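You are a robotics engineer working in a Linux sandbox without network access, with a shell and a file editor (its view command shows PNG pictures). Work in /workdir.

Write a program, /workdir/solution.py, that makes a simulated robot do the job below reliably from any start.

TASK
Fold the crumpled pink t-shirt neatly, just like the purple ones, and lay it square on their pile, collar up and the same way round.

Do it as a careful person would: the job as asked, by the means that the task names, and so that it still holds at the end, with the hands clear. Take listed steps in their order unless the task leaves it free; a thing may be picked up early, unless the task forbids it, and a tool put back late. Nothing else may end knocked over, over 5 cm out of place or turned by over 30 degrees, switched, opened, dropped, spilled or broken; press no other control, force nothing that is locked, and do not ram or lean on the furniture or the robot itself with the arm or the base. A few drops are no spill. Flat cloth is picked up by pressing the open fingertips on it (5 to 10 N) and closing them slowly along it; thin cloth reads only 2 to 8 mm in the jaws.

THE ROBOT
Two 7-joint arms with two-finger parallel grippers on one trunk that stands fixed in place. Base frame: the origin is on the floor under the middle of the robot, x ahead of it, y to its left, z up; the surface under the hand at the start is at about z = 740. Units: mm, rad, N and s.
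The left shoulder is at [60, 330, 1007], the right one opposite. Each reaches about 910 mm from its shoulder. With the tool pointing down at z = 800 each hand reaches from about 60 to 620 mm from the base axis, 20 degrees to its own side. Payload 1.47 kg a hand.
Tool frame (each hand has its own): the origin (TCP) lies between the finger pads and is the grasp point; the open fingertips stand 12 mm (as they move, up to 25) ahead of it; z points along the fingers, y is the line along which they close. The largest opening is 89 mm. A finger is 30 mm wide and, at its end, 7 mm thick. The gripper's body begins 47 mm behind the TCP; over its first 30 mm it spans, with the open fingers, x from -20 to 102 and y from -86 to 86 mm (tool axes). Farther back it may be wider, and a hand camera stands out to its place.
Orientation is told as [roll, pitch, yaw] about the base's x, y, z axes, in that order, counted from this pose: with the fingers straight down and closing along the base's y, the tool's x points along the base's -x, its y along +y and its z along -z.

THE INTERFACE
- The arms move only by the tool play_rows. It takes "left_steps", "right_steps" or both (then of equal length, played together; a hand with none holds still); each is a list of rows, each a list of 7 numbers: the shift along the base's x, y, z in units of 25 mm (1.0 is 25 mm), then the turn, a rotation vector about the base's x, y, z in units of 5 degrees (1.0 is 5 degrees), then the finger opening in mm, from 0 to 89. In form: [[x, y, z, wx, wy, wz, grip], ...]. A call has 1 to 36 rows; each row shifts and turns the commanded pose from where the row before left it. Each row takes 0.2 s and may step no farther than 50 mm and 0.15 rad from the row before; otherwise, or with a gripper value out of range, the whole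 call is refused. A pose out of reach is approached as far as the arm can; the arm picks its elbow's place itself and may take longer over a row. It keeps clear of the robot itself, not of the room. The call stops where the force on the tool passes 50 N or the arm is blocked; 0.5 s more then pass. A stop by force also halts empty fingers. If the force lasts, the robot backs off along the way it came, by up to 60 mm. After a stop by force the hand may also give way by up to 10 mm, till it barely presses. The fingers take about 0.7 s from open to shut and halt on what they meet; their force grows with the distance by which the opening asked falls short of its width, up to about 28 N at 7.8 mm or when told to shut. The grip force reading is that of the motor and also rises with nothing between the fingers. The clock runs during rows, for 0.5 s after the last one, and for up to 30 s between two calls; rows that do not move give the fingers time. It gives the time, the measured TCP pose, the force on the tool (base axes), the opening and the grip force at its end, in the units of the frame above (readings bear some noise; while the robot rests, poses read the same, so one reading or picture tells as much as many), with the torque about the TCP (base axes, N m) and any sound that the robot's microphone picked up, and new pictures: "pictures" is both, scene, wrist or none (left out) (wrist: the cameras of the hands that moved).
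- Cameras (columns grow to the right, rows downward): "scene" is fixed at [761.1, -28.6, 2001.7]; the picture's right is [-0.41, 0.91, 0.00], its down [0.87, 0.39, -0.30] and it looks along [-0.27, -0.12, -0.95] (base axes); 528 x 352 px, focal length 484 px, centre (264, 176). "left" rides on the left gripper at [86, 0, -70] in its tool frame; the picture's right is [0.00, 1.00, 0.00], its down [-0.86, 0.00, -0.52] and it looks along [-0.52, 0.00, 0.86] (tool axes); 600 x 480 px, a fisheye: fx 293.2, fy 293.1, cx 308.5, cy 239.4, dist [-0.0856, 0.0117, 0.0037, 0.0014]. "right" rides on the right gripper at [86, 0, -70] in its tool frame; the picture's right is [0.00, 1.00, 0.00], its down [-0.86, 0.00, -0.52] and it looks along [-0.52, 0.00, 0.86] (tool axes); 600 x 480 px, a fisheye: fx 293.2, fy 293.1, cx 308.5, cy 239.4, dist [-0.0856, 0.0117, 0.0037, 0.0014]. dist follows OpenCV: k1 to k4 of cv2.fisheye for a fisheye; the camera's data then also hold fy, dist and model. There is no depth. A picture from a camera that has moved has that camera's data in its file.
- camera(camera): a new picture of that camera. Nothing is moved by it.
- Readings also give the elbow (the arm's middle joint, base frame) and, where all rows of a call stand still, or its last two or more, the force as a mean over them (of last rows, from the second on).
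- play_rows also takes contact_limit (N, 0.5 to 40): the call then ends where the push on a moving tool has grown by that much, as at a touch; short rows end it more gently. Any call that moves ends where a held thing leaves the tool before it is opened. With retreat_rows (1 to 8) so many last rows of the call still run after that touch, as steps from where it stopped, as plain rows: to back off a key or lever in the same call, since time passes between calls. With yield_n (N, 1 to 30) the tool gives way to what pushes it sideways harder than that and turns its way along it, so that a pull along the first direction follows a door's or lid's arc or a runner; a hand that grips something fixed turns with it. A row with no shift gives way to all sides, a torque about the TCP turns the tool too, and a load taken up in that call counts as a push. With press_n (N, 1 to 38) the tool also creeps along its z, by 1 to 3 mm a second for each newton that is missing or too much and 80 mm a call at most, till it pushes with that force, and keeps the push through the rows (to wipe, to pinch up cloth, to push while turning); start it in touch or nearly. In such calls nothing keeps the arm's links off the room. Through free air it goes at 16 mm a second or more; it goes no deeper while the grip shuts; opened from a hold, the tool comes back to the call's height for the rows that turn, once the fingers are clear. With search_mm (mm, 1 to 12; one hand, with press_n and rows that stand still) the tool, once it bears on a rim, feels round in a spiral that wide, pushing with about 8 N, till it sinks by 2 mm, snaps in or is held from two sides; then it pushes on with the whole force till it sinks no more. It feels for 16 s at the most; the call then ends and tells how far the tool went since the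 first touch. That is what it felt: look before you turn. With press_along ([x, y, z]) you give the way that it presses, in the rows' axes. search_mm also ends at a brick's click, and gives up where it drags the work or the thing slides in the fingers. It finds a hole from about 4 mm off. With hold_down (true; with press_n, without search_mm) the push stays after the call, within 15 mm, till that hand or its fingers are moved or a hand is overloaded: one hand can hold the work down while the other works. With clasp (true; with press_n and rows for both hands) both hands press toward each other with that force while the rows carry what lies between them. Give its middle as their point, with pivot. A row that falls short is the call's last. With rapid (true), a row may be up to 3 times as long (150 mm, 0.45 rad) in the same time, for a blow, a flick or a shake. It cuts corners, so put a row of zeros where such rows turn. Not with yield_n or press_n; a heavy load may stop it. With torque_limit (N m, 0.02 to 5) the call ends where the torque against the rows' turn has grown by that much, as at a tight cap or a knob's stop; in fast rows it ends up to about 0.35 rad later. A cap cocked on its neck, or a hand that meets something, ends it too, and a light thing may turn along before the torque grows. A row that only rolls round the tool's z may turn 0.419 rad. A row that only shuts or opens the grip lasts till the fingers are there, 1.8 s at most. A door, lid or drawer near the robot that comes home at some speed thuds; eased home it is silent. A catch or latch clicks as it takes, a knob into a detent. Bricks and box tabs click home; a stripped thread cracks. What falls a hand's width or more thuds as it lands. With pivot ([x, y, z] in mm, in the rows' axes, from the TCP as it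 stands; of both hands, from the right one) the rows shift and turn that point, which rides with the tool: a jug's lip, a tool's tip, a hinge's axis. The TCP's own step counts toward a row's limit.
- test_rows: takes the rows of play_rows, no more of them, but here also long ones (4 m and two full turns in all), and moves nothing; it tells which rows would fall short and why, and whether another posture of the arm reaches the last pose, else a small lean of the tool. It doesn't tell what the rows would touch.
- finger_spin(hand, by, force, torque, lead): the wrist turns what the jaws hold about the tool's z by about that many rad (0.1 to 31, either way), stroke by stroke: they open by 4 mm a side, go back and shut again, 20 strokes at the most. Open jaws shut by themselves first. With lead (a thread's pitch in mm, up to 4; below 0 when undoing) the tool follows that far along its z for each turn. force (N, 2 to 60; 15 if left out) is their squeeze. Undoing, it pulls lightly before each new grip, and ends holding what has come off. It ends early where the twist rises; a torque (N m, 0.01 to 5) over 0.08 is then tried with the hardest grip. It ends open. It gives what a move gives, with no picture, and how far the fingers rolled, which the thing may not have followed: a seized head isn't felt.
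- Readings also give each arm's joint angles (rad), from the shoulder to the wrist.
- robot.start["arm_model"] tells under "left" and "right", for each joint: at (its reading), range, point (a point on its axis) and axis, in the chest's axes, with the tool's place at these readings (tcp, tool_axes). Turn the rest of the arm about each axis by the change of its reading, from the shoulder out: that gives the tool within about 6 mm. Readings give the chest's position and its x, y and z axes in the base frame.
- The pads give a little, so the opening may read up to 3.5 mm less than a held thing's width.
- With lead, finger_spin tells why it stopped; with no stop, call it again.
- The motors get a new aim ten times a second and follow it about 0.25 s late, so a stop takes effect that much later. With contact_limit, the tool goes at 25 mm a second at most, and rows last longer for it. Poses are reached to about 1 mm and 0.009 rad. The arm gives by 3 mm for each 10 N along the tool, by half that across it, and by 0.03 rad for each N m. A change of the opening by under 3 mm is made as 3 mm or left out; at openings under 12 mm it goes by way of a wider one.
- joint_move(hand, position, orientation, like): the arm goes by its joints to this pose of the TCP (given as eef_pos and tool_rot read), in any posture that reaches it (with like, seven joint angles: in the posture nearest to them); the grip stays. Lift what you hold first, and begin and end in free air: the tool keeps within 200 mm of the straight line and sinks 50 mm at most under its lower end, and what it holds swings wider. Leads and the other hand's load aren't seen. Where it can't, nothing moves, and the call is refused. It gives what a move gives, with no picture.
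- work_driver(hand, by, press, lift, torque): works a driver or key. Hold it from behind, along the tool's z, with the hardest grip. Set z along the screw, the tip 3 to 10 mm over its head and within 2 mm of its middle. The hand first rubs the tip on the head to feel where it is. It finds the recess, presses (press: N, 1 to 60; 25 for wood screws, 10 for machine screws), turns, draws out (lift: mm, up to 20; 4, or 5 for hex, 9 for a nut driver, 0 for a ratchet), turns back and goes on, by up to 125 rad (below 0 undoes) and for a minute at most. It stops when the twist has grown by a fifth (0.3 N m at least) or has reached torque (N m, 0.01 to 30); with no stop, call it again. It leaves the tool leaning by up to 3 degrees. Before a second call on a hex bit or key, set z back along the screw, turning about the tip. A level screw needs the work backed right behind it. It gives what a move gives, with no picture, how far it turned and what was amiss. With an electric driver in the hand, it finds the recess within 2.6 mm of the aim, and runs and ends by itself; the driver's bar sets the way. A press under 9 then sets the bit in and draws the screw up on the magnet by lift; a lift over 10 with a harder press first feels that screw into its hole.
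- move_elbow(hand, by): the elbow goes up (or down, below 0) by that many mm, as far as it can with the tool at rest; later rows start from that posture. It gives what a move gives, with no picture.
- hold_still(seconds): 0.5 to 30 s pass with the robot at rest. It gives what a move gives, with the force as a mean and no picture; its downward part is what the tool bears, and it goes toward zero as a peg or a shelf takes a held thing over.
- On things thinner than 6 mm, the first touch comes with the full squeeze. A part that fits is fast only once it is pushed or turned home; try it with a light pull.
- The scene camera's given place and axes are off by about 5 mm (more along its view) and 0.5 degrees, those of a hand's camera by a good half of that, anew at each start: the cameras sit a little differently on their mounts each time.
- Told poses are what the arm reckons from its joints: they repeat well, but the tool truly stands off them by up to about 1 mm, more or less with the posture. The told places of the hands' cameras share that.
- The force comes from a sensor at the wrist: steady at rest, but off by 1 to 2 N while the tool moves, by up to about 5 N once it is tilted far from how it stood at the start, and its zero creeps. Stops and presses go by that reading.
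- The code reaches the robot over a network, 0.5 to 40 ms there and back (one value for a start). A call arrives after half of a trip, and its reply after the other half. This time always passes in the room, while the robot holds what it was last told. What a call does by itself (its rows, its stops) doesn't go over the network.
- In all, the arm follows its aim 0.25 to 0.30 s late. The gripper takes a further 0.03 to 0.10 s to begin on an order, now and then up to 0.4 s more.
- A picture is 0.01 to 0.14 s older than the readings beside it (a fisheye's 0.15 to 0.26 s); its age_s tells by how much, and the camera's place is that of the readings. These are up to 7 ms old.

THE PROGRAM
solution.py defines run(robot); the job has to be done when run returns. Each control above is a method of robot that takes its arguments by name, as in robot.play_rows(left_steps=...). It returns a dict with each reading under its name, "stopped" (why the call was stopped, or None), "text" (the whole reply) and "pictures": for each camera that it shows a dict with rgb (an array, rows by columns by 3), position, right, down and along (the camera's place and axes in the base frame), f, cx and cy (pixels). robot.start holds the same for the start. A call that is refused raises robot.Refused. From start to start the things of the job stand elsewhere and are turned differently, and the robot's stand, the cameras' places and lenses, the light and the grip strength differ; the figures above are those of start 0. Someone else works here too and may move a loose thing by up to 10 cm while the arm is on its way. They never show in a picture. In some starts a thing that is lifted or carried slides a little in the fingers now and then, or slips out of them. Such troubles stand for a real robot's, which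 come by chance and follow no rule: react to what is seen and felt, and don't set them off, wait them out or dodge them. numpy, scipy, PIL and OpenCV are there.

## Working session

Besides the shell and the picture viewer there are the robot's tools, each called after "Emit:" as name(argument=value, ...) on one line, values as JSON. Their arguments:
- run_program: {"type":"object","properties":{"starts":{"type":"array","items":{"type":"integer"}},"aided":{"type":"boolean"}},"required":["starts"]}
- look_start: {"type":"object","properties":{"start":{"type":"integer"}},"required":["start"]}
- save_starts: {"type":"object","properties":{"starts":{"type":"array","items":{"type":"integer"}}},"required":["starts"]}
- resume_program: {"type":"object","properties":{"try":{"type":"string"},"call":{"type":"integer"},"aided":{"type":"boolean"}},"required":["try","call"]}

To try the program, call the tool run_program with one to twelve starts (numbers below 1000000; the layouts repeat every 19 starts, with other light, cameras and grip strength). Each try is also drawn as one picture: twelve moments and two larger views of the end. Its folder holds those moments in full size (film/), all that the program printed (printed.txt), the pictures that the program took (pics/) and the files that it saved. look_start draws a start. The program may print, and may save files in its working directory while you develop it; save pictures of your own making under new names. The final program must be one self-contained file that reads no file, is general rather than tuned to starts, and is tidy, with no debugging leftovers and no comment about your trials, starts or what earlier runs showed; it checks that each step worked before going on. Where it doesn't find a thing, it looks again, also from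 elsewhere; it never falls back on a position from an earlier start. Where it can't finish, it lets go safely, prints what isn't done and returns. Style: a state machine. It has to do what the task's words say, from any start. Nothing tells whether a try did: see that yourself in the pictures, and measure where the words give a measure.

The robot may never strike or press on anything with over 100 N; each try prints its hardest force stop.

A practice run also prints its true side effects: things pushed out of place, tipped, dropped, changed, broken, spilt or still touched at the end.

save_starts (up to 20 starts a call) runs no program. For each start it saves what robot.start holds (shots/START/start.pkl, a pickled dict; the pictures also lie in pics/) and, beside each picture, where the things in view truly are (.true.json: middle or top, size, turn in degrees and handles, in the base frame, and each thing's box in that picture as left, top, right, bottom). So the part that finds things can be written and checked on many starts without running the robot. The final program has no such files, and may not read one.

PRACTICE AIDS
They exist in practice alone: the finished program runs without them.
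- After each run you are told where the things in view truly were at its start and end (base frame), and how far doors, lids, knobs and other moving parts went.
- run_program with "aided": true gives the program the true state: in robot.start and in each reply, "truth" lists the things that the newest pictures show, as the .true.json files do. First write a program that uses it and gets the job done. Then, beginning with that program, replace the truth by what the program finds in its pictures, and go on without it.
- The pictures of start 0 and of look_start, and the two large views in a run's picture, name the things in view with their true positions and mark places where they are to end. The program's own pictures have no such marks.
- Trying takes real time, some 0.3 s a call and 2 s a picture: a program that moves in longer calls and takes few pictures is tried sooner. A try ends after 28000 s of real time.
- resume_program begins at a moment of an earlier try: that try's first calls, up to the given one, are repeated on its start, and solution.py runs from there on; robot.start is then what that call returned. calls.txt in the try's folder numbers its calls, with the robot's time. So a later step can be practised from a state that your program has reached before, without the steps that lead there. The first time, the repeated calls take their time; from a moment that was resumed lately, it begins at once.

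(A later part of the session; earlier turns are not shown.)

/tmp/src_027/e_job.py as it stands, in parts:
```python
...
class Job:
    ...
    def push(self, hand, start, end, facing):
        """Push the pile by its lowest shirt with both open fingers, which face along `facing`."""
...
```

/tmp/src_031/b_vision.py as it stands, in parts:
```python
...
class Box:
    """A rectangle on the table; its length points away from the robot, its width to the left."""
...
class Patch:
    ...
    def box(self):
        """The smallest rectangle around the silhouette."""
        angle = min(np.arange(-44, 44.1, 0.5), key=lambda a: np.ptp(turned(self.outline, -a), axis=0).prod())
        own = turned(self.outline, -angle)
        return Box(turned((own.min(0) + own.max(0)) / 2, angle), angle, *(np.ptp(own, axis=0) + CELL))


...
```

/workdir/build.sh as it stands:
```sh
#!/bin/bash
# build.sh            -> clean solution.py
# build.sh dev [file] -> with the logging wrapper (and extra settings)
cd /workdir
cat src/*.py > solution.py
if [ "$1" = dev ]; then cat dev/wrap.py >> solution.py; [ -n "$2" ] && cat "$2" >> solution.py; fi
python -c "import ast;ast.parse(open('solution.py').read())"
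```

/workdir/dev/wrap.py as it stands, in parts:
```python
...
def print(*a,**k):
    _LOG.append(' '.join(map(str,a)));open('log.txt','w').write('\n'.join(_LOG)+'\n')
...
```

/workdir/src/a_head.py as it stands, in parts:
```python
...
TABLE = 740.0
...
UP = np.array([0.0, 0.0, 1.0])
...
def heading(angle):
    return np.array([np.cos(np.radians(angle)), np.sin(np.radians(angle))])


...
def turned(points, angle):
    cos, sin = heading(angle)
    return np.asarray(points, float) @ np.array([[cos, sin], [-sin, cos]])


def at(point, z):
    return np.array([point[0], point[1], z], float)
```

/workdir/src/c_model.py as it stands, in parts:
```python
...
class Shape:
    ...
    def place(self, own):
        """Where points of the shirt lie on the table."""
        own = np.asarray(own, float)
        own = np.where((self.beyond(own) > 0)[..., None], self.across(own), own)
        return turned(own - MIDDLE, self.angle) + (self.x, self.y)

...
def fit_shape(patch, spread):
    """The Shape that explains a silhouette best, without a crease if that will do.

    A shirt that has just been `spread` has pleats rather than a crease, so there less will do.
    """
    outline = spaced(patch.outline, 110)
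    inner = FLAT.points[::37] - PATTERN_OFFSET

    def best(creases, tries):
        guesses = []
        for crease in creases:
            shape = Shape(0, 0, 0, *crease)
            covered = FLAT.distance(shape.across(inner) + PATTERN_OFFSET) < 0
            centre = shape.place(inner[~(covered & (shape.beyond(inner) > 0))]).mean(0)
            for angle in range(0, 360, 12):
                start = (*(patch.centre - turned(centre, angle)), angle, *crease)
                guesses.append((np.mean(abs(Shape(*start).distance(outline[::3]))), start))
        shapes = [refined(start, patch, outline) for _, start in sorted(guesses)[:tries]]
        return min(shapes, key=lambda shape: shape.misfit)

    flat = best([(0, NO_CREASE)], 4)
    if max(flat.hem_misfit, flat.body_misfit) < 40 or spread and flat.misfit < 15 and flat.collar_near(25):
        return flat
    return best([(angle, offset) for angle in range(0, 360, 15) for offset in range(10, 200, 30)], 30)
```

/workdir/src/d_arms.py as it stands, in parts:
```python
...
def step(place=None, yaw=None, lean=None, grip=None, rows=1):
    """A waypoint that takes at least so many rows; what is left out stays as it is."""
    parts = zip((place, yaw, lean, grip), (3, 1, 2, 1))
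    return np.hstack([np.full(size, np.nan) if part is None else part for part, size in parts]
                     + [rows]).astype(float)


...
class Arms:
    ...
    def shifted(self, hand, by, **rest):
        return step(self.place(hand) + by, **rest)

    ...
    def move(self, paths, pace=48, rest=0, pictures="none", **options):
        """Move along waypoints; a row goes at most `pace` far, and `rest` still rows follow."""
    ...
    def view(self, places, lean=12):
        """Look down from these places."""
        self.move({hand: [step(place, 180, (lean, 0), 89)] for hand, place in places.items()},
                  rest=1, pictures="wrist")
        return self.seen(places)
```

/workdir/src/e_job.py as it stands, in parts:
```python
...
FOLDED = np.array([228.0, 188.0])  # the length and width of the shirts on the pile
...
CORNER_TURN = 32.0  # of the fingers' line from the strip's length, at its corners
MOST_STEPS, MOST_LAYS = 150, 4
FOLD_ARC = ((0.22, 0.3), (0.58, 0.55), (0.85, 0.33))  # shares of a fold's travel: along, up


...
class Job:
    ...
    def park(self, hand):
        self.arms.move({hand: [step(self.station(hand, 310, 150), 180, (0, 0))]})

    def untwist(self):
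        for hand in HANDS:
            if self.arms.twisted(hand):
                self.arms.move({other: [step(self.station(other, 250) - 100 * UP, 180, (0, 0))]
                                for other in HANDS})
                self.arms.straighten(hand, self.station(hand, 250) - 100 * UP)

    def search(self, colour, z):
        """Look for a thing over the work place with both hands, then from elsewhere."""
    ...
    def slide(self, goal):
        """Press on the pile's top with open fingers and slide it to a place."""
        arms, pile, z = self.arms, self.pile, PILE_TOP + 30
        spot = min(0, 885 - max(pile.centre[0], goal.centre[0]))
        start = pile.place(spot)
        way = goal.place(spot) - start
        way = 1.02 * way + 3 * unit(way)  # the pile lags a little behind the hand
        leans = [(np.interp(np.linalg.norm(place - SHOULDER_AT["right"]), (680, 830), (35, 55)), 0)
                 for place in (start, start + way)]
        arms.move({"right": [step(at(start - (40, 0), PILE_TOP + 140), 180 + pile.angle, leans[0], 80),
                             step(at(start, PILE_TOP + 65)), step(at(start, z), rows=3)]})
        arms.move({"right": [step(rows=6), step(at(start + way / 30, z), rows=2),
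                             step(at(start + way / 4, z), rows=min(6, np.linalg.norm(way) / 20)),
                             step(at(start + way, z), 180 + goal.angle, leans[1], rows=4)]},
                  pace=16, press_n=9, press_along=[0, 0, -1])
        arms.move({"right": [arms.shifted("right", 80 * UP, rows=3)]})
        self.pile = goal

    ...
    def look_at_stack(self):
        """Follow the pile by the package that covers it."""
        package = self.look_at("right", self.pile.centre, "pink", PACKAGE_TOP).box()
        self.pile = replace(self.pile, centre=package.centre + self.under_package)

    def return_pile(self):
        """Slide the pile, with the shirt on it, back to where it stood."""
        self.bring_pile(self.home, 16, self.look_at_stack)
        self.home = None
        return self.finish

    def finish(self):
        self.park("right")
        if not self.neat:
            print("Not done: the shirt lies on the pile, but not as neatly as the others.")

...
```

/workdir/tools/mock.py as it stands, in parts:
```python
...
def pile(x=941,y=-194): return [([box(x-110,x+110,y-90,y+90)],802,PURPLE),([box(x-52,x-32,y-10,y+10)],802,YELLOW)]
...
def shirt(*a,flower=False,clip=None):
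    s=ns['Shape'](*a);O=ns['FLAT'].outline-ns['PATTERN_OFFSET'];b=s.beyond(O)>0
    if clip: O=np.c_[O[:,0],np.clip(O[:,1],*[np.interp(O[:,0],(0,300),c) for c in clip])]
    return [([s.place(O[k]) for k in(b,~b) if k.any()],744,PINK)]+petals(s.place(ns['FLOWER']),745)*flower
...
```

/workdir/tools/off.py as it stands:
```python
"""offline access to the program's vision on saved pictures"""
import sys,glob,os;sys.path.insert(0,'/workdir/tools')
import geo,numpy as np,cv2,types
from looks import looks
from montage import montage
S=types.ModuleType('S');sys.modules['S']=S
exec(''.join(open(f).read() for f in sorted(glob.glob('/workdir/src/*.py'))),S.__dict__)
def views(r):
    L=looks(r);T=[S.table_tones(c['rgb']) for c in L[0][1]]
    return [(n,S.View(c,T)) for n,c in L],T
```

```bash
cd /workdir; cat /tmp/b1.py; ls /tmp/*.py | head -50; for s in 22 32; do echo "--- $s"; sed -n '/== draw_pile/,/== return_pile/p' runs/031_start$s/log.txt | grep -E "box|^==|^#" | cut -c1-130 | grep -E "box|==|n=[23][0-9] |n=1[0-9] "; done; sed -n 105,116p runs/031_start22/calls.txt; sed -n 137,146p runs/031_start32/calls.txt
```

```text
def setup(job):
    a=job.arms
    job.edge=a.view({h:job.station(h,ahead=110) for h in HANDS}).table_edge()
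    v=a.view({h:job.station(h,ahead=260) for h in HANDS},35)
    job.pile=v.patch("purple",PILE_TOP-10).box()
    job.shirt=job.search('pink',TABLE+5);job.shape=fit_shape(job.shirt)
    job.collar_x=job.shape.x-215;job.centre_y=job.shape.y
def FIRST(job):
    setup(job)
    return job.fold_right_side
STOP_AT=('take_off','let_go')
/tmp/a1.py
/tmp/b1.py
/tmp/b2.py
/tmp/f.py
/tmp/h1.py
/tmp/j1.py
/tmp/j2.py
/tmp/m.py
/tmp/q.py
/tmp/t1.py
/tmp/v.py
/tmp/x.py
--- 22
== draw_pile
   box [ 853. -206.] 0.0 224 178 fill 0.92
#89 t=218.3 n=31 dt=6.8 real=20  R[624,63,818,182,36,0] F[3.1,-1.4,9.1] w80.5 e[148,-91,1161] q[1.4,0.9,-0.8,1.7,0.4,0.3,0.5]
   box [617.  56.] 0.0 224 182 fill 0.91
== lay_hem_on_pile
#100 t=244.4 n=17 dt=3.9 real=37  L[665,102,836,292,-1,-16] F[-0.6,-1.8,-0.2] w3.6 e[280,271,1199] q[0.3,0.7,0.0,1.5,0.3,0.9,2.1] 
== fold_collar_over
#102 t=250.9 n=16 dt=3.8 real=5 PIC L[464,188,1221,180,12,0] F[0.4,-0.4,0.0] w88.7 e[42,329,1304] q[0.3,-0.2,0.1,1.6,-0.0,1.6,0.4]
#107 t=267.9 n=21 dt=4.9 real=47  L[696,139,846,292,-1,-15] F[0.3,-0.6,-0.3] w2.0 e[297,293,1184] q[0.1,0.8,0.1,1.3,0.2,1.0,2.1] R
== check_stack
#109 t=274.0 n=15 dt=3.6 real=3  L[449,358,1220,180,0,0] F[0.7,-0.5,-0.4] w27.5 e[63,328,1305] q[-0.1,-0.2,0.0,1.5,0.0,1.8,-0.1]
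#110 t=277.8 n=16 dt=3.8 real=5 PIC R[552,57,1190,180,14,0] F[-0.3,0.5,0.3] w88.7 e[234,-173,1190] q[0.7,0.7,0.2,0.4,-0.3,1.9,0.7]
   box [607.  49.] 0.0 228 188 fill 0.91
== return_pile
--- 32
== draw_pile
   box [ 865.7 -214.2] -3.5 225 182 fill 0.91
#107 t=261.7 n=31 dt=6.8 real=13  R[642,45,817,182,37,0] F[0.5,-1.0,9.7] w80.7 e[157,-91,1156] q[1.3,0.9,-0.8,1.7,0.5,0.2,0.4]
   box [641.3  35.9] -5.5 226 183 fill 0.91
#113 t=274.9 n=11 dt=3.1 real=3  R[641,36,833,175,36,0] F[-0.1,0.8,1.4] w79.7 e[225,-188,1210] q[0.8,0.6,-0.2,1.7,-0.8,0.3,1.4]
#114 t=278.1 n=13 dt=3.2 real=8  R[649,42,819,182,37,1] F[-1.4,1.2,6.1] w80.5 e[231,-179,1198] q[0.8,0.7,-0.2,1.7,-0.8,0.3,1.3]
   box [647.5  37. ] -3.0 227 184 fill 0.9
#118 t=285.5 n=10 dt=3.0 real=3  R[648,36,831,177,37,0] F[-0.2,0.9,1.4] w81.5 e[232,-191,1206] q[0.7,0.7,-0.1,1.7,-0.8,0.4,1.4]
#119 t=288.6 n=13 dt=3.1 real=7  R[645,41,819,182,37,0] F[2.4,0.7,6.7] w79.1 e[235,-187,1200] q[0.7,0.7,-0.2,1.7,-0.9,0.3,1.4]
   box [645.5  36.8] -1.0 226 183 fill 0.91
== lay_hem_on_pile
#128 t=307.0 n=17 dt=4.1 real=86  L[694,83,835,291,-1,-15] F[-0.2,-1.2,0.9] w3.2 e[297,251,1168] q[0.3,0.8,-0.1,1.3,0.4,1.0,2.1] R
== fold_collar_over
#130 t=313.4 n=16 dt=3.8 real=8 PIC L[465,181,1219,180,12,0] F[-0.3,-0.1,0.0] w88.8 e[46,334,1304] q[0.4,-0.2,0.0,1.6,-0.1,1.6,0.4
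#139 t=331.7 n=21 dt=4.8 real=63  L[722,114,845,291,2,-16] F[-0.3,-0.7,0.3] w1.9 e[307,273,1162] q[0.2,0.8,0.0,1.2,0.3,1.0,2.1] R[
== check_stack
#141 t=337.9 n=15 dt=3.6 real=3  L[450,352,1220,180,0,0] F[0.0,-0.7,0.0] w28.4 e[62,331,1305] q[-0.0,-0.2,-0.0,1.5,-0.0,1.8,-0.1]
#142 t=341.7 n=16 dt=3.8 real=5 PIC R[589,31,1176,173,14,1] F[0.0,0.3,1.5] w88.3 e[246,-190,1192] q[0.6,0.7,0.1,0.4,-0.2,1.8,0.8]
   box [640.1  36.3] 2.0 222 193 fill 0.89
== return_pile
105 256.8 s play_rows
106 263.0 s play_rows
107 267.9 s play_rows
108 270.4 s play_rows
109 274.0 s play_rows
110 277.8 s play_rows
111 278.6 s play_rows
112 279.7 s play_rows
113 282.7 s play_rows
114 289.6 s play_rows
115 291.0 s play_rows
116 291.9 s play_rows
137 325.1 s play_rows
138 326.9 s play_rows
139 331.7 s play_rows
140 334.3 s play_rows
141 337.9 s play_rows
142 341.7 s play_rows
143 343.3 s play_rows
144 344.2 s play_rows
145 347.2 s play_rows
146 354.0 s play_rows
```

```bash
cd /workdir; python - <<'EOF'
def sub(f,a,b):
    s=open(f).read(); assert s.count(a)==1,(f,a,s.count(a)); open(f,'w').write(s.replace(a,b))
J='src/e_job.py'
sub('src/c_model.py','flat.misfit < 15','flat.misfit < 18')
sub(J,'''        spot = min(0, 885 - max(pile.centre[0], goal.centre[0]))
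''','''        spot = min(SPOT, 885 - max(pile.centre[0], goal.centre[0]))
''')
sub(J,'''pace=16, press_n=9,''','''pace=PACE, press_n=PRESS,''')
sub(J,'''MOST_STEPS, MOST_LAYS = 150, 4
''','''MOST_STEPS, MOST_LAYS = 150, 4
SPOT, PACE, PRESS = 0, 16, 9
''')
EOF
cat > /tmp/s_base.py <<'EOF'
def FIRST(job):
    A=np.array
    if job.arms.place('right')[1]>45: job.pile=Box(A([617.,56]),0,224,182);job.home=Box(A([853.,-206]),0,224,178);job.under_package=A([10.,7]);job.centre_y=48
    else: job.pile=Box(A([645.5,36.8]),-1,226,183);job.home=Box(A([865.7,-214.2]),-3.5,225,182);job.under_package=A([5.,0]);job.centre_y=41
    job.edge=218;job.collar_x=300;job.neat=job.laid=True
    job.arms.view({'right':(450,-100,1150)})
    return job.return_pile
STOP_AT=('take_off','let_go')
EOF
(cat /tmp/s_base.py; echo "SPOT,PACE,PRESS=-65,16,22") > /tmp/s1.py; ./build.sh dev /tmp/s1.py
```

```text
(no output)
```

Emit:
resume_program(try="031_start22", call=110, aided=true)

```text
start 22: the program ran to its end; ended at 301 s after 10 calls; force stops 0; side effects: none; picture: runs/032_start22/film.png
truly, at the start (base frame, mm): pink t-shirt middle [554.0, -276.0, 772.0], its own corners (two of the hem, then the upper outer ends) [[520.0, -313.0, 741.0], [548.0, -254.0, 741.0], [572.0, -191.0, 741.0], [563.0, -351.0, 741.0]], the middle of its top edge [568.0, -235.0, 779.0], 18% lying open
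truly, at the end (base frame, mm): pink t-shirt middle [807.0, -203.0, 820.0], its own corners (two of the hem, then the upper outer ends) [[848.0, -138.0, 807.0], [870.0, -249.0, 808.0], [811.0, -236.0, 817.0], [797.0, -183.0, 817.0]], the middle of its top edge [918.0, -175.0, 804.0], 24% lying open
```

```bash
cd /workdir; cat > tools/ret.sh <<'EOF'
#!/bin/bash
# ret.sh RUNsSTART,... : truth before and after the return slide
for s in ${1//,/ }; do echo "--- $s"; sed -n '/== return_pile/,$p' runs/${s/s/_start}/log.txt | grep -E "    T |    P |n=[1-9][0-9] |Trouble|STOPPED|Error" | grep -v "held thing" | sed -E 's/T \[.*\]\] neck/neck/; s/\.0//g; s/, /,/g' | cut -c1-170; done
python tools/pack.py $1 >/dev/null
EOF
chmod +x tools/ret.sh; tools/ret.sh 032s22
```

```text
--- 032s22
    neck [711,27,804] open 0.28 top 846 corners [[506,136,820],[503,-35,810],[710,-41,810],[709,132,812]]
    P [([628,54,792],-90),([623,56,771],-87),([626,60,750],-90)]
#4 t=286.4 n=11 dt=3.5 real=17  R[552,58,834,180,35,0] F[0,0.1,3.3] w79.6 e[199,-208,1240] q[0.7,0.5,0,1.9,-1,0.5,1.6]
#5 t=293.3 n=32 dt=6.9 real=118  R[794,-203,798,180,44,0] F[-6.1,5.6,21.8] w91.3 e[316,-291,1154] q[0.2,0.9,-0.1,1.5,-1.1,0,1.3]
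    neck [918,-175,804] open 0.24 top 869 corners [[721,-155,826],[738,-298,823],[946,-220,800],[882,-91,825]]
    P [([818,-165,792],-73),([811,-168,771],-70),([814,-158,750],-73)]
```

View /workdir/view/m.png

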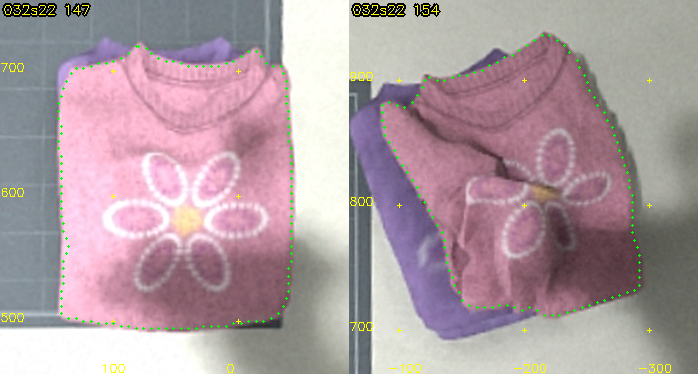

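View /workdir/runs/027_start14/film.png

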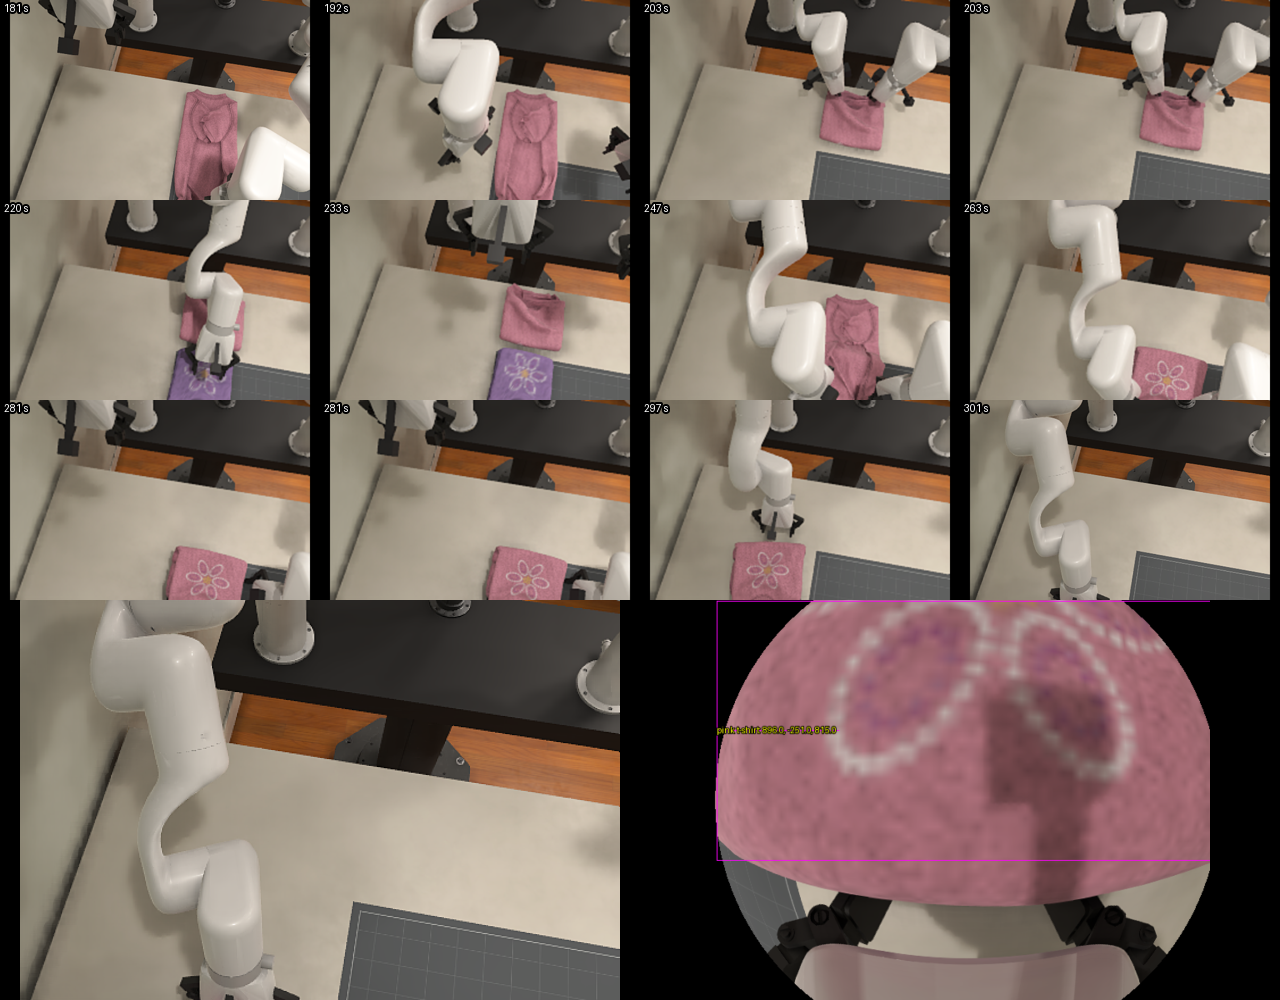

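```bash
cd /workdir; python - <<'EOF'
import json,glob
for s in range(19):
    fs=glob.glob(f'/workdir/shots/{s}/pics/*.true.json')
    T={}
    for f in fs:
        for t in json.load(open(f))['things']: T[t['name']]=t
    if s==14:
        for t in T.values(): print(json.dumps(t)[:420])
    P=[t for n,t in T.items() if 'purple' in n]
    print(s,[(t.get('centre'),t.get('yaw')) for t in P])
EOF
```

```text
0 []
1 []
2 []
3 [([850.0, -195.0, 750.0], -91.0)]
4 []
5 []
6 []
7 []
8 []
9 []
10 []
11 []
12 []
13 []
{"name": "pink t-shirt", "centre": [671.0, -324.0, 772.0], "corners": [[573.0, -313.0, 742.0], [660.0, -424.0, 743.0], [765.0, -334.0, 788.0], [644.0, -225.0, 742.0]], "top_z": 851.0, "own_corners": [[665.0, -374.0, 741.0], [654.0, -309.0, 741.0], [638.0, -244.0, 741.0], [721.0, -380.0, 741.0]], "lies_open": 0.18, "neck": [660.0, -282.0, 779.0], "box": [112, 243, 186, 332]}
14 []
15 []
16 []
17 []
18 []
```

```bash
cd /workdir; python - <<'EOF'
import pickle
S=pickle.load(open('shots/14/start.pkl','rb'))
m=S['arm_model']['right']
print(type(m), m.keys() if isinstance(m,dict) else '')
J=m['joints'] if isinstance(m,dict) and 'joints' in m else m
print(J)
EOF
cat tools/elbow.py | head -30; python - <<'EOF'
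def sub(f,a,b):
    s=open(f).read(); assert s.count(a)==1,(f,a,s.count(a)); open(f,'w').write(s.replace(a,b))
J='/workdir/src/e_job.py'
sub(J,'min(SPOT, 885','min(0, 885')
sub(J,'pace=PACE, press_n=PRESS,','pace=16, press_n=9,')
sub(J,'SPOT, PACE, PRESS = 0, 16, 9\n','')
s=open(J).read()
a=s.index('    def return_pile(self):');b=s.index('    def finish(self):')
s=s[:a]+'''    def push(self, hand, facing, goal):
        """Push the pile to a place with two open fingers, which face along `facing`.

        They bear on the middle shirt and lean away from the package, which stays untouched.
        """
        def behind(box, gap):
            depth, aside = (FOLDED[1], -20) if facing else (FOLDED[0], 0)
            point = box.centre + turned((-depth / 2 - 19 - gap, aside), box.angle + facing)
            return at(point, TABLE + 35), 180 + box.angle - facing, PUSH_LEAN * heading(box.angle + facing)

        arms = self.arms
        place, yaw, lean = behind(self.pile, 26)
        clear = at(-40 * heading(self.pile.angle + facing), 110)
        arms.move({hand: [step(place + clear + 80 * UP, yaw, lean / 2, 89), step(place + clear, lean=lean),
                          step(place + clear / 4), step(place)]})
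        arms.move({hand: [step(*behind(self.pile, -10)), step(*behind(goal, 0))]}, pace=20, contact_limit=15)
        arms.move({hand: [arms.shifted(hand, clear * (0.6, 0.6, 0)), arms.shifted(hand, clear * 1.2)]})
        self.pile = goal

    def return_pile(self):
        """Push the pile, with the shirt on it, back to where it stood: sideways, then away."""
        for _ in range(5):
            ahead, aside = self.home.centre - self.pile.centre
            if aside < -45 and self.pile.centre[0] < 720:
                self.park("right")
                self.push("left", -90, replace(self.home, centre=self.pile.centre + (0, aside + 10)))
            elif ahead > 20:
                self.untwist()
                self.push("right", 0, self.home)
            else:
                break
            self.park("left")
            self.look_at_stack()
        if np.linalg.norm(self.home.centre - self.pile.centre) < 45:
            self.home = None
        return self.finish

'''+s[b:]
s=s.replace('MOST_STEPS, MOST_LAYS = 150, 4\n','PUSH_LEAN = 26.0\nMOST_STEPS, MOST_LAYS = 150, 4\n')
open(J,'w').write(s)
EOF
cp /tmp/s_base.py /tmp/s1.py; ./build.sh dev /tmp/s1.py
```

```text
<class 'dict'> dict_keys(['at', 'range', 'point', 'axis', 'slides', 'tcp', 'tool_axes'])
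{'at': [-1.10985, -0.33545, 0.6449, 2.02406, 0.20228, 1.39312, 2.61276], 'range': [[-3.05433, 3.05433], [-2.02458, 2.05949], [-3.05433, 3.05433], [-0.05236, 3.15905], [-3.05433, 3.05433], [-1.65806, 3.10669], [-3.05433, 3.05433]], 'point': [[60.0, -330.0, 0.0], [60.0, -330.0, 0.0], [17.1, -243.6, 276.7], [63.0, -265.1, 290.5], [373.6, -428.4, 304.6], [373.6, -428.4, 304.6], [439.2, -466.7, 207.5]], 'axis': [[0.0, 0.0, 1.0], [0.8956, 0.4448, 0.0], [-0.1464, 0.2948, 0.9443], [0.4632, 0.8639, -0.1979], [0.8499, -0.4963, -0.1771], [0.5042, 0.8636, -0.0002], [-0.0003, 0.0, -1.0]], 'slides': [False, False, False, False, False, False, False], 'tcp': [439.1, -466.7, 57.7], 'tool_axes': [[-1.0, -0.0003, 0.0003], [-0.0003, 1.0, 0.0], [-0.0003, 0.0, -1.0]]}
import re,sys,glob
for r in sorted(glob.glob(f'/workdir/runs/{sys.argv[1]}_start*'),key=lambda r:int(r.split('start')[1])):
    best=(0,'');bl=(999,'')
    for l in open(r+'/log.txt'):
        m=re.search(r'R(\[[^]]*\]) F\S+ w\S+ e(\[[^]]*\]) q(\S+)',l)
        if m and eval(m[2])[1]<best[0]: best=(eval(m[2])[1],l.split()[0]+m[1]+m[3])
        m=re.search(r'L(\[[^]]*\]) F\S+ w\S+ e(\[[^]]*\]) q(\S+)',l)
        if m and eval(m[2])[1]<bl[0]: bl=(eval(m[2])[1],l.split()[0]+m[1])
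    print(r.split('/')[-1],best,bl)
```

Emit:
resume_program(try="031_start22", call=110, aided=true)

```text
start 22: the program ran to its end; ended at 296 s after 4 calls; force stops 0; side effects: tee pile was pushed out of place; tee pile is still touched; picture: runs/033_start22/film.png
truly, at the start (base frame, mm): pink t-shirt middle [554.0, -276.0, 772.0], its own corners (two of the hem, then the upper outer ends) [[520.0, -313.0, 741.0], [548.0, -254.0, 741.0], [572.0, -191.0, 741.0], [563.0, -351.0, 741.0]], the middle of its top edge [568.0, -235.0, 779.0], 18% lying open
truly, at the end (base frame, mm): pink t-shirt middle [588.0, -161.0, 818.0], its own corners (two of the hem, then the upper outer ends) [[660.0, -123.0, 810.0], [633.0, -237.0, 812.0], [582.0, -202.0, 814.0], [578.0, -127.0, 814.0]], the middle of its top edge [703.0, -192.0, 804.0], 28% lying open; folded purple t-shirt middle [617.0, -121.0, 750.0], turned -92.0 degrees; folded purple t-shirt middle [614.0, -161.0, 771.0], turned -93.0 degrees; folded purple t-shirt middle [621.0, -158.0, 792.0], turned -95.0 degrees
```

```bash
cd /workdir; cut -c1-260 runs/033_start22/log.txt
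```

```text
#1 t=279.7 n=5 dt=1.9 real=3 PIC R[451,-101,1150,180,12,0] F[-0.1,0.1,-0.7] w88.7 e[50,-331,1305] q[0.5,-0.2,0.1,1.8,-0.1,1.4,0.6]
    T [[663, 92, 810], [646, -23, 812], [593, 7, 815], [582, 81, 814]] neck [711.0, 27.0, 804.0] open 0.28 top 846.0 corners [[506, 136, 820], [503, -35, 810], [710, -41, 810], [709, 132, 812]]
    P [([628.0, 54.0, 792.0], -90.0), ([623.0, 56.0, 771.0], -87.0)]
== return_pile
#2 t=281.1 n=4 dt=1.4 real=1  R[449,-261,1220,180,0,0] F[-0.2,0.1,-0.1] w88.7 e[69,-336,1304] q[0.4,-0.2,-0.2,1.5,-0.0,1.8,0.2]
#3 t=285.2 n=17 dt=4.1 real=3  L[597,196,774,270,0,-26] F[0.5,-0.1,-0.3] w88.7 e[259,340,1228] q[-0.1,0.6,0.3,1.9,0.5,0.7,1.3]
#4 t=295.7 n=15 dt=10.5 real=100  L[596,-47,778,270,0,-26] F[1.1,-2.8,2.9] w88.7 e[280,240,1186] q[0.3,0.8,0.2,1.6,0.4,0.6,1.7]
    STOPPED stopped in row 14 (left hand): the force on the tool changed by as much as was asked; the commanded pose now lies on the row's line, as far along as the tool got
Trouble: stopped in row 14 (left hand): the force on the tool changed by as much as was asked; the commanded pose now lies on the row's line, as far along as the tool got
== let_go
dev stop
END t 295.7 real 108 edge 218 collar 300 cy 48
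```

View /workdir/runs/033_start22/film.png

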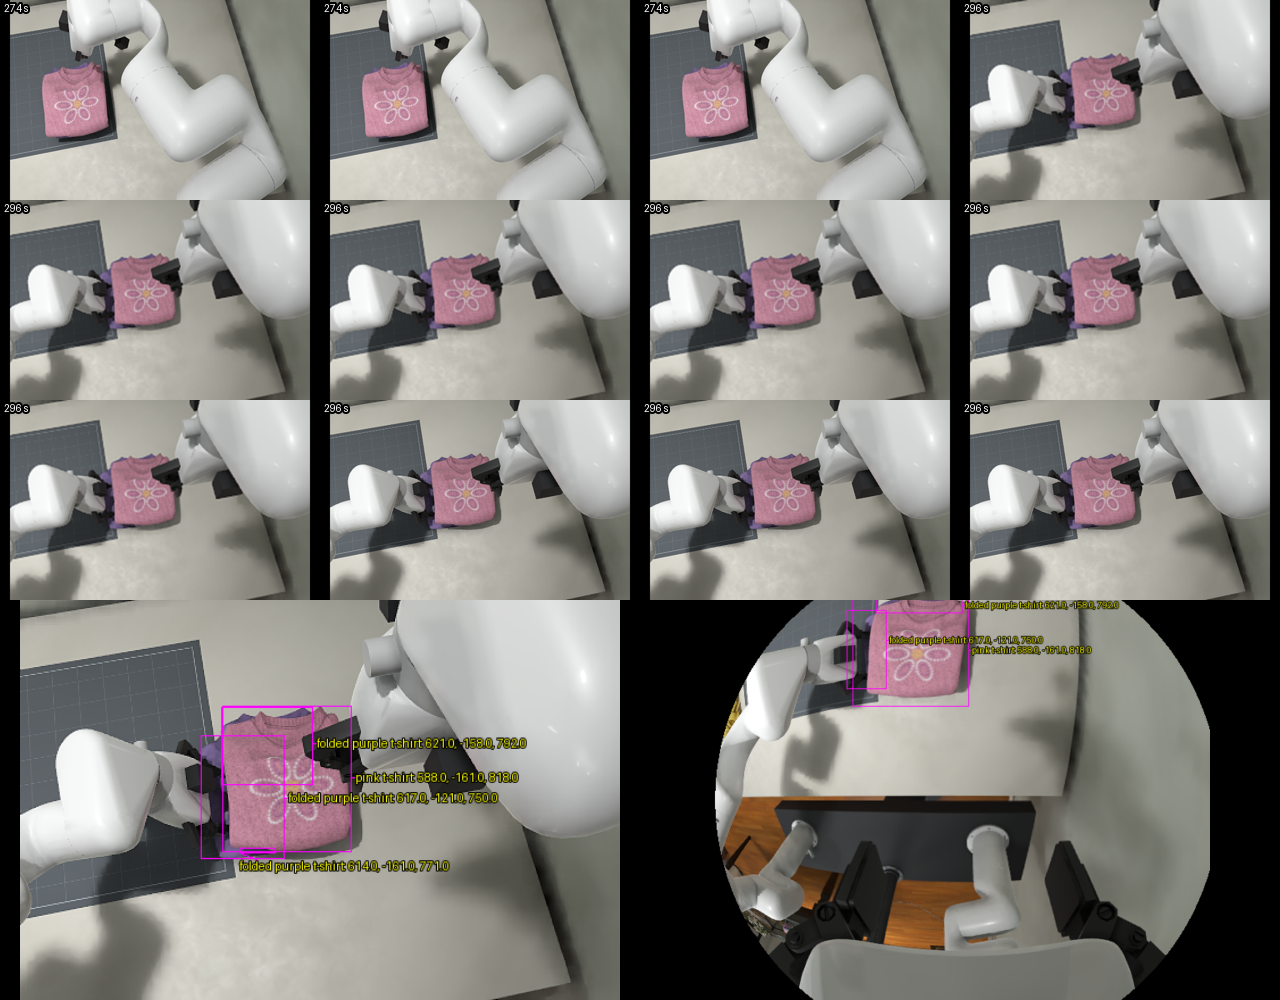

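```bash
cd /workdir; python - <<'EOF'
def sub(f,a,b):
    s=open(f).read(); assert s.count(a)==1,(f,a,s.count(a)); open(f,'w').write(s.replace(a,b))
J='/workdir/src/e_job.py'
sub(J,'PUSH_LEAN = 26.0','PUSH_LEAN = 42.0')
sub(J,'at(point, TABLE + 35), 180 + box.angle - facing,','at(point, TABLE + 24), 180 + box.angle + facing,')
sub(J,'contact_limit=15','contact_limit=20')
EOF
./build.sh dev /tmp/s1.py
```

```text
(no output)
```

Emit:
resume_program(try="031_start22", call=110, aided=true)

```text
start 22: the program ran to its end; ended at 291 s after 4 calls; force stops 0; side effects: tee pile was pushed out of place; picture: runs/034_start22/film.png
truly, at the start (base frame, mm): pink t-shirt middle [554.0, -276.0, 772.0], its own corners (two of the hem, then the upper outer ends) [[520.0, -313.0, 741.0], [548.0, -254.0, 741.0], [572.0, -191.0, 741.0], [563.0, -351.0, 741.0]], the middle of its top edge [568.0, -235.0, 779.0], 18% lying open
truly, at the end (base frame, mm): pink t-shirt middle [590.0, -18.0, 819.0], its own corners (two of the hem, then the upper outer ends) [[663.0, 20.0, 810.0], [636.0, -94.0, 812.0], [585.0, -59.0, 815.0], [581.0, 16.0, 814.0]], the middle of its top edge [706.0, -49.0, 804.0], 28% lying open; folded purple t-shirt middle [622.0, -1.0, 750.0], turned -92.0 degrees; folded purple t-shirt middle [617.0, -16.0, 771.0], turned -92.0 degrees; folded purple t-shirt middle [624.0, -15.0, 792.0], turned -94.0 degrees
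```

```bash
cd /workdir; cut -c1-230 runs/034_start22/log.txt | sed -E 's/T \[.*\]\] neck/neck/'; python tools/pack.py 034s22 | cut -c1-80
```

```text
#1 t=279.7 n=5 dt=1.9 real=3 PIC R[450,-101,1150,180,12,0] F[-0.3,0.1,-0.2] w88.7 e[49,-331,1304] q[0.5,-0.2,0.1,1.8,-0.1,1.4,0.6]
    neck [711.0, 27.0, 804.0] open 0.28 top 846.0 corners [[506, 136, 820], [503, -35, 810], [710, -41, 810], [709, 132, 812]]
    P [([628.0, 54.0, 792.0], -90.0), ([623.0, 56.0, 771.0], -87.0)]
== return_pile
#2 t=281.1 n=4 dt=1.4 real=1  R[450,-261,1220,180,0,0] F[-0.1,-0.3,0.1] w88.7 e[71,-334,1304] q[0.3,-0.1,-0.1,1.5,-0.0,1.8,0.2]
#3 t=286.1 n=18 dt=5.0 real=3  L[597,196,765,90,0,-42] F[0.5,-0.4,-0.5] w88.4 e[274,354,1212] q[-0.2,0.6,0.2,1.9,0.9,0.8,-2.3]
#4 t=290.8 n=15 dt=4.7 real=25  L[599,102,768,90,0,-42] F[0.4,-0.3,-0.1] w88.4 e[282,324,1206] q[-0.0,0.7,0.3,1.9,0.9,0.7,-2.1]
    STOPPED stopped in row 6 (left hand): the force on the tool changed by as much as was asked; the commanded pose now lies on the row's line, as far along as the tool got
Trouble: stopped in row 6 (left hand): the force on the tool changed by as much as was asked; the commanded pose now lies on the row's line, as far along as the tool got
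== let_go
dev stop
END t 290.8 real 32 edge 218 collar 300 cy 48Traceback (most recent call last):
  File "/workdir/tools/pack.py", line 20, in <module>
    montage(ims,'/workdir/view/m.png',min(5,len(ims)),1,lab)
    ~~~~~~~^^^^^^^^^^^^^^^^^^^^^^^^^^^^^^^^^^^^^^^^^^^^^^^^^
  File "/workdir/tools/montage.py", line 5, in montage
    h=max(i.shape[0] for i in ims);w=max(i.shape[1] for i in ims)
ValueError: max() iterable argument is empty
```

```bash
cd /workdir; python - <<'EOF'
J='/workdir/src/e_job.py'
s=open(J).read()
a=s.index('    def push(self');b=s.index('    def finish(self):')
s=s[:a]+'''    def push(self, hand, facing, goal):
        """Push the pile to a place with two open fingers, which face along `facing`.

        They lean away from the package and run just above the table: higher up they would
        wedge themselves onto the lowest shirt.
        """
        def behind(box, gap, z):
            depth = FOLDED[1] if facing else FOLDED[0]
            point = box.centre - (depth / 2 + 20 + gap) * heading(box.angle + facing)
            return at(point, z), 180 + box.angle - facing, PUSH_LEAN * heading(box.angle + facing)

        arms = self.arms
        place, yaw, lean = behind(self.pile, 28, TABLE + 30)
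        clear = at(-40 * heading(self.pile.angle + facing), 110)
        arms.move({hand: [step(place + clear + 80 * UP, yaw, lean / 2, 70), step(place + clear, lean=lean),
                          step(place + clear / 4), step(place, rows=2)]})
        arms.move({hand: [step(rows=6)]}, press_n=4, press_along=[0, 0, -1])
        z = arms.place(hand)[2] + 3.5
        arms.move({hand: [step(*behind(self.pile, 28, z)), step(*behind(self.pile, -10, z)),
                          step(*behind(goal, 0, z))]}, pace=20, contact_limit=20)
        arms.move({hand: [arms.shifted(hand, clear * (0.5, 0.5, 0.2)), arms.shifted(hand, clear * 1.2)]})
        self.pile = goal

    def return_pile(self):
        """Push the pile, with the shirt on it, back to where it stood: sideways, then away."""
        for _ in range(5):
            x, y = self.pile.centre
            aside = max(self.home.centre[1] + 5, LEFT_HAND_PUSHES_TO)
            if y - aside > 35 and x < 720:
                self.park("right")
                self.push("left", -90, replace(self.home, centre=np.array([x, aside])))
            elif self.home.centre[0] - x > 20:
                self.untwist()
                self.push("right", 0, self.home)
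            else:
                break
            self.park("left")
            self.look_at_stack()
        if np.linalg.norm(self.home.centre - self.pile.centre) < 45:
            self.home = None
        return self.finish

'''+s[b:]
s=s.replace('PUSH_LEAN = 42.0\n','PUSH_LEAN = 19.0\nLEFT_HAND_PUSHES_TO = -262.0  # the y of the pile\n')
open(J,'w').write(s)
EOF
./build.sh dev /tmp/s1.py
```

```text
(no output)
```

Emit:
resume_program(try="031_start22", call=110, aided=true)

```text
start 22: the program ran to its end; ended at 328 s after 15 calls; force stops 0; side effects: none; picture: runs/035_start22/film.png
truly, at the start (base frame, mm): pink t-shirt middle [554.0, -276.0, 772.0], its own corners (two of the hem, then the upper outer ends) [[520.0, -313.0, 741.0], [548.0, -254.0, 741.0], [572.0, -191.0, 741.0], [563.0, -351.0, 741.0]], the middle of its top edge [568.0, -235.0, 779.0], 18% lying open
truly, at the end (base frame, mm): pink t-shirt middle [830.0, -212.0, 819.0], its own corners (two of the hem, then the upper outer ends) [[902.0, -174.0, 810.0], [876.0, -289.0, 812.0], [825.0, -254.0, 814.0], [820.0, -179.0, 814.0]], the middle of its top edge [946.0, -242.0, 804.0], 28% lying open
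```

```bash
cd /workdir; cut -c1-230 runs/035_start22/log.txt | sed -E 's/T \[.*\]\] neck/neck/'; python tools/pack.py 035s22 | cut -c1-80
```

```text
#1 t=279.7 n=5 dt=1.9 real=3 PIC R[451,-101,1150,180,12,0] F[-0.1,0.1,-0.7] w88.7 e[50,-331,1305] q[0.5,-0.2,0.1,1.8,-0.1,1.4,0.6]
    neck [711.0, 27.0, 804.0] open 0.28 top 846.0 corners [[506, 136, 820], [503, -35, 810], [710, -41, 810], [709, 132, 812]]
    P [([628.0, 54.0, 792.0], -90.0), ([623.0, 56.0, 771.0], -87.0)]
== return_pile
#2 t=281.1 n=4 dt=1.4 real=1  R[450,-261,1220,180,0,0] F[0.2,0.1,0.0] w88.7 e[69,-336,1304] q[0.4,-0.2,-0.2,1.5,-0.0,1.8,0.2]
#3 t=286.1 n=18 dt=5.0 real=5  L[616,199,771,270,0,-19] F[0.5,-0.3,-0.4] w70.0 e[268,332,1220] q[-0.1,0.6,0.2,1.9,0.3,0.7,1.4]
#4 t=287.9 n=6 dt=1.8 real=2  L[617,198,762,270,0,-19] F[-1.3,0.1,3.7] w70.4 e[272,331,1215] q[-0.1,0.6,0.2,1.9,0.3,0.7,1.4]
#5 t=300.0 n=16 dt=12.1 real=88  L[616,-87,764,270,0,-19] F[0.9,0.3,-0.1] w70.4 e[292,205,1146] q[0.5,0.9,0.2,1.4,0.2,0.7,2.0]
#6 t=301.5 n=4 dt=1.5 real=4  L[616,-39,896,270,0,-19] F[0.6,-0.5,-0.1] w70.0 e[257,245,1213] q[0.4,0.6,0.2,1.4,0.2,0.9,2.0]
#7 t=304.5 n=12 dt=3.0 real=3  L[449,359,1220,180,0,0] F[0.9,-0.3,-0.6] w70.0 e[62,332,1305] q[-0.0,-0.2,-0.0,1.5,-0.0,1.8,-0.1]
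#8 t=306.0 n=4 dt=1.5 real=3 PIC R[552,-200,1190,180,14,0] F[0.2,0.0,0.6] w88.7 e[103,-318,1301] q[0.4,-0.0,-0.1,1.5,-0.1,1.4,0.3]
    neck [711.0, -237.0, 804.0] open 0.28 top 846.0 corners [[497, -284, 810], [704, -306, 809], [715, -132, 812], [514, -113, 820]]
    P [([629.0, -201.0, 792.0], -94.0), ([622.0, -202.0, 771.0], -92.0), ([624.0, -201.0, 750.0], -93.0)]
   box [ 608.3 -207.1] -3.5 230 191 fill 0.89
#9 t=309.0 n=12 dt=3.0 real=3  R[456,-201,770,180,19,0] F[-0.1,0.1,0.1] w69.7 e[160,-312,1287] q[0.2,0.2,0.0,2.6,-1.1,0.1,1.2]
#10 t=310.8 n=6 dt=1.8 real=2  R[456,-200,762,180,19,0] F[-2.0,-0.9,6.5] w70.4 e[169,-309,1283] q[0.2,0.2,0.0,2.6,-1.1,0.1,1.3]
#11 t=322.1 n=15 dt=11.3 real=89  R[718,-206,764,180,19,0] F[-2.2,-0.2,3.0] w70.0 e[304,-333,1178] q[-0.1,0.8,0.3,1.7,-0.6,0.5,0.6]
#12 t=323.4 n=4 dt=1.3 real=6  R[670,-206,895,180,19,0] F[-0.1,-0.1,-0.2] w69.7 e[225,-342,1255] q[-0.2,0.4,0.5,1.9,-0.4,0.6,0.5]
#13 t=324.2 n=1 dt=0.8 real=1  L[450,358,1220,180,0,0] F[0.7,-0.5,0.2] w70.0 e[64,332,1305] q[-0.0,-0.2,-0.0,1.5,-0.0,1.8,-0.1]
#14 t=325.9 n=6 dt=1.7 real=3 PIC R[744,-206,1101,180,30,0] F[-0.1,0.6,0.0] w88.7 e[222,-331,1256] q[-0.2,0.4,0.5,1.4,-0.4,0.9,0.4]
    neck [946.0, -242.0, 804.0] open 0.28 top 846.0 corners [[731, -288, 812], [938, -311, 809], [950, -137, 812], [748, -118, 820]]
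    P [([860.0, -205.0, 792.0], -94.0), ([852.0, -207.0, 771.0], -92.0), ([854.0, -206.0, 750.0], -92.0)]
   box [ 843.1 -212.9] -3.5 229 190 fill 0.89
== finish
#15 t=327.9 n=7 dt=2.0 real=2  R[450,-262,1219,180,0,0] F[-0.1,-0.1,-0.4] w88.7 e[63,-309,1304] q[-0.3,-0.2,0.4,1.5,0.1,1.8,0.1]
END t 327.9 real 213 edge 218 collar 300 cy 48
035s22 153 -3.5 230 191 fill 0.892 [89, 97, 98, 101, 103, 112, 114, 110, 107, 10
035s22 160 -3.5 229 190 fill 0.895 [88, 99, 99, 100, 102, 107, 113, 110, 104, 10
```

View /workdir/view/m.png

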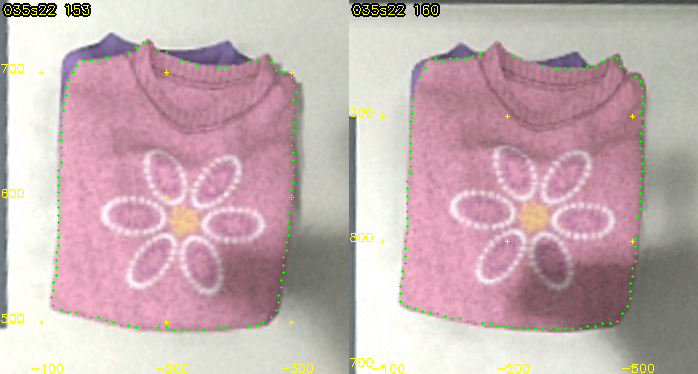

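```bash
cd /workdir; python - <<'EOF'
import re,glob,numpy as np
rows=[]
for f in sorted(glob.glob('runs/03[01]_start*/log.txt')):
    st='';P=None;last=''
    for l in open(f):
        if l.startswith('== '): st=l.split()[1]
        if l.startswith('#'): last=l
        if l.startswith('    P '): P=eval(l[6:])
        m=re.match(r'   box \[ *(\S+) +(\S+) *\] (\S+) (\d+) (\d+)',l)
        if m and st=='draw_pile' and P and len(P)==3:
            b=np.array(list(map(float,m.groups())));C=np.array([p[0][:2] for p in P]);top=C[np.argmax([p[0][2] for p in P])];ty=[p[1] for p in P][np.argmax([p[0][2] for p in P])]
            print(f[5:16],b,'d_top',np.round(b[:2]-top),'d_mean',np.round(b[:2]-C.mean(0)),'dang',b[2]-(ty+90),'spread',np.ptp(C,axis=0),re.search(r'R\[[^]]*\]',last)[0])
EOF
python - <<'EOF'
import json,glob
for t in json.load(open(sorted(glob.glob('/workdir/shots/3/pics/*scene*.true.json'))[0]))['things']:
    if 'purple' in t['name']: print(t)
EOF
```

```text
030_start14 [ 934. -243.    0.  218.  180.] d_top [-7.  1.] d_mean [-12.   4.] dang 0.0 spread [9. 6.] R[760,-241,1100,180,30,0]
030_start14 [677.  -5.   0. 220. 184.] d_top [-4.  2.] d_mean [-9.  5.] dang 0.0 spread [9. 6.] R[612,-2,1173,180,17,0]
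030_start14 [683.  -4.   0. 220. 182.] d_top [-4.  2.] d_mean [-9.  5.] dang -1.0 spread [9. 6.] R[611,-2,1175,180,16,0]
031_start20 [ 889. -145.    0.  216.  180.] d_top [-2. -2.] d_mean [-7.  1.] dang 0.0 spread [9. 6.] R[760,-144,1100,180,30,0]
031_start21 [ 931. -194.    0.  216.  178.] d_top [-10.  -1.] d_mean [-15.   2.] dang 0.0 spread [9. 6.] R[760,-194,1099,180,30,0]
031_start21 [682.6  43.3   4.5 222.  185. ] d_top [-5. -1.] d_mean [-11.  -0.] dang 0.5 spread [12.  4.] R[606,29,1167,180,16,0]
031_start21 [688.2  46.9   3.5 221.  184. ] d_top [-5.  2.] d_mean [-11.   3.] dang -0.5 spread [12.  4.] R[621,51,1153,180,19,0]
031_start22 [ 853. -206.    0.  224.  178.] d_top [-7.  3.] d_mean [-5.  1.] dang 2.0 spread [4. 5.] R[728,-187,1107,180,29,0]
031_start22 [617.  56.   0. 224. 182.] d_top [-8.  2.] d_mean [-7. -1.] dang 0.0 spread [4. 6.] R[559,49,1187,180,14,0]
031_start26 [ 887. -139.    0.  216.  180.] d_top [-4.  4.] d_mean [-9.  7.] dang 0.0 spread [9. 6.] R[760,-140,1101,180,30,0]
031_start27 [ 891. -138.    0.  216.  182.] d_top [0. 5.] d_mean [-5.  8.] dang 0.0 spread [9. 6.] R[760,-145,1101,180,30,0]
031_start28 [ 888. -192.    0.  214.  178.] d_top [-3.  1.] d_mean [-8.  4.] dang 0.0 spread [9. 6.] R[760,-192,1100,180,30,0]
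031_start30 [ 935. -142.    0.  216.  178.] d_top [-6.  2.] d_mean [-11.   5.] dang 0.0 spread [9. 6.] R[760,-137,1100,180,30,0]
031_start31 [ 937.3 -194.3    1.   218.   180. ] d_top [-4. -1.] d_mean [-9.  1.] dang 1.0 spread [9. 6.] R[760,-190,1099,180,30,0]
031_start32 [ 865.7 -214.2   -3.5  225.   182. ] d_top [-2. -0.] d_mean [-2.  0.] dang 1.5 spread [1. 8.] R[730,-194,1105,180,29,0]
031_start32 [641.3  35.9  -5.5 226.  183. ] d_top [-3. -1.] d_mean [-2.  1.] dang 0.5 spread [1. 8.] R[575,28,1186,180,13,0]
031_start32 [647.5  37.   -3.  227.  184. ] d_top [-2. -1.] d_mean [-2. -0.] dang 1.0 spread [1. 8.] R[582,38,1179,180,15,0]
031_start32 [645.5  36.8  -1.  226.  183. ] d_top [-4. -2.] d_mean [-3. -2.] dang 2.0 spread [1. 8.] R[582,37,1179,180,15,0]
031_start34 [ 841. -238.    0.  216.  182.] d_top [0. 5.] d_mean [-5.  8.] dang 0.0 spread [9. 6.] R[730,-240,1106,180,29,0]
031_start34 [623.8  21.6   4.5 227.  184. ] d_top [-0.  3.] d_mean [-7.  4.] dang 1.5 spread [12.  4.] R[565,26,1190,180,14,0]
031_start34 [627.7  22.1   2.5 223.  185. ] d_top [-1.  3.] d_mean [-7.  5.] dang 0.5 spread [11.  5.] R[564,29,1191,180,14,0]
031_start37 [ 892.4 -242.9    1.   220.   182. ] d_top [1. 0.] d_mean [-4.  3.] dang 1.0 spread [9. 6.] R[760,-238,1101,180,30,0]
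031_start37 [628.  -8.   0. 222. 182.] d_top [3. 1.] d_mean [-2.  5.] dang 1.0 spread [9. 8.] R[572,-7,1190,180,14,0]
{'name': 'folded purple t-shirt', 'centre': [841.0, -193.0, 792.0], 'size': [189.0, 229.0, 21.0], 'yaw': -90.0, 'tilt': 0, 'foot_top_z': [782.0, 802.0], 'box': [112, 0, 244, 95]}
{'name': 'folded purple t-shirt', 'centre': [847.0, -199.0, 771.0], 'size': [189.0, 229.0, 21.0], 'yaw': -89.0, 'tilt': 0, 'foot_top_z': [758.0, 783.0], 'box': [167, 0, 248, 98]}
{'name': 'folded purple t-shirt', 'centre': [850.0, -195.0, 750.0], 'size': [189.0, 229.0, 21.0], 'yaw': -91.0, 'tilt': 0, 'foot_top_z': [738.0, 762.0], 'box': [134, 51, 242, 101]}
```

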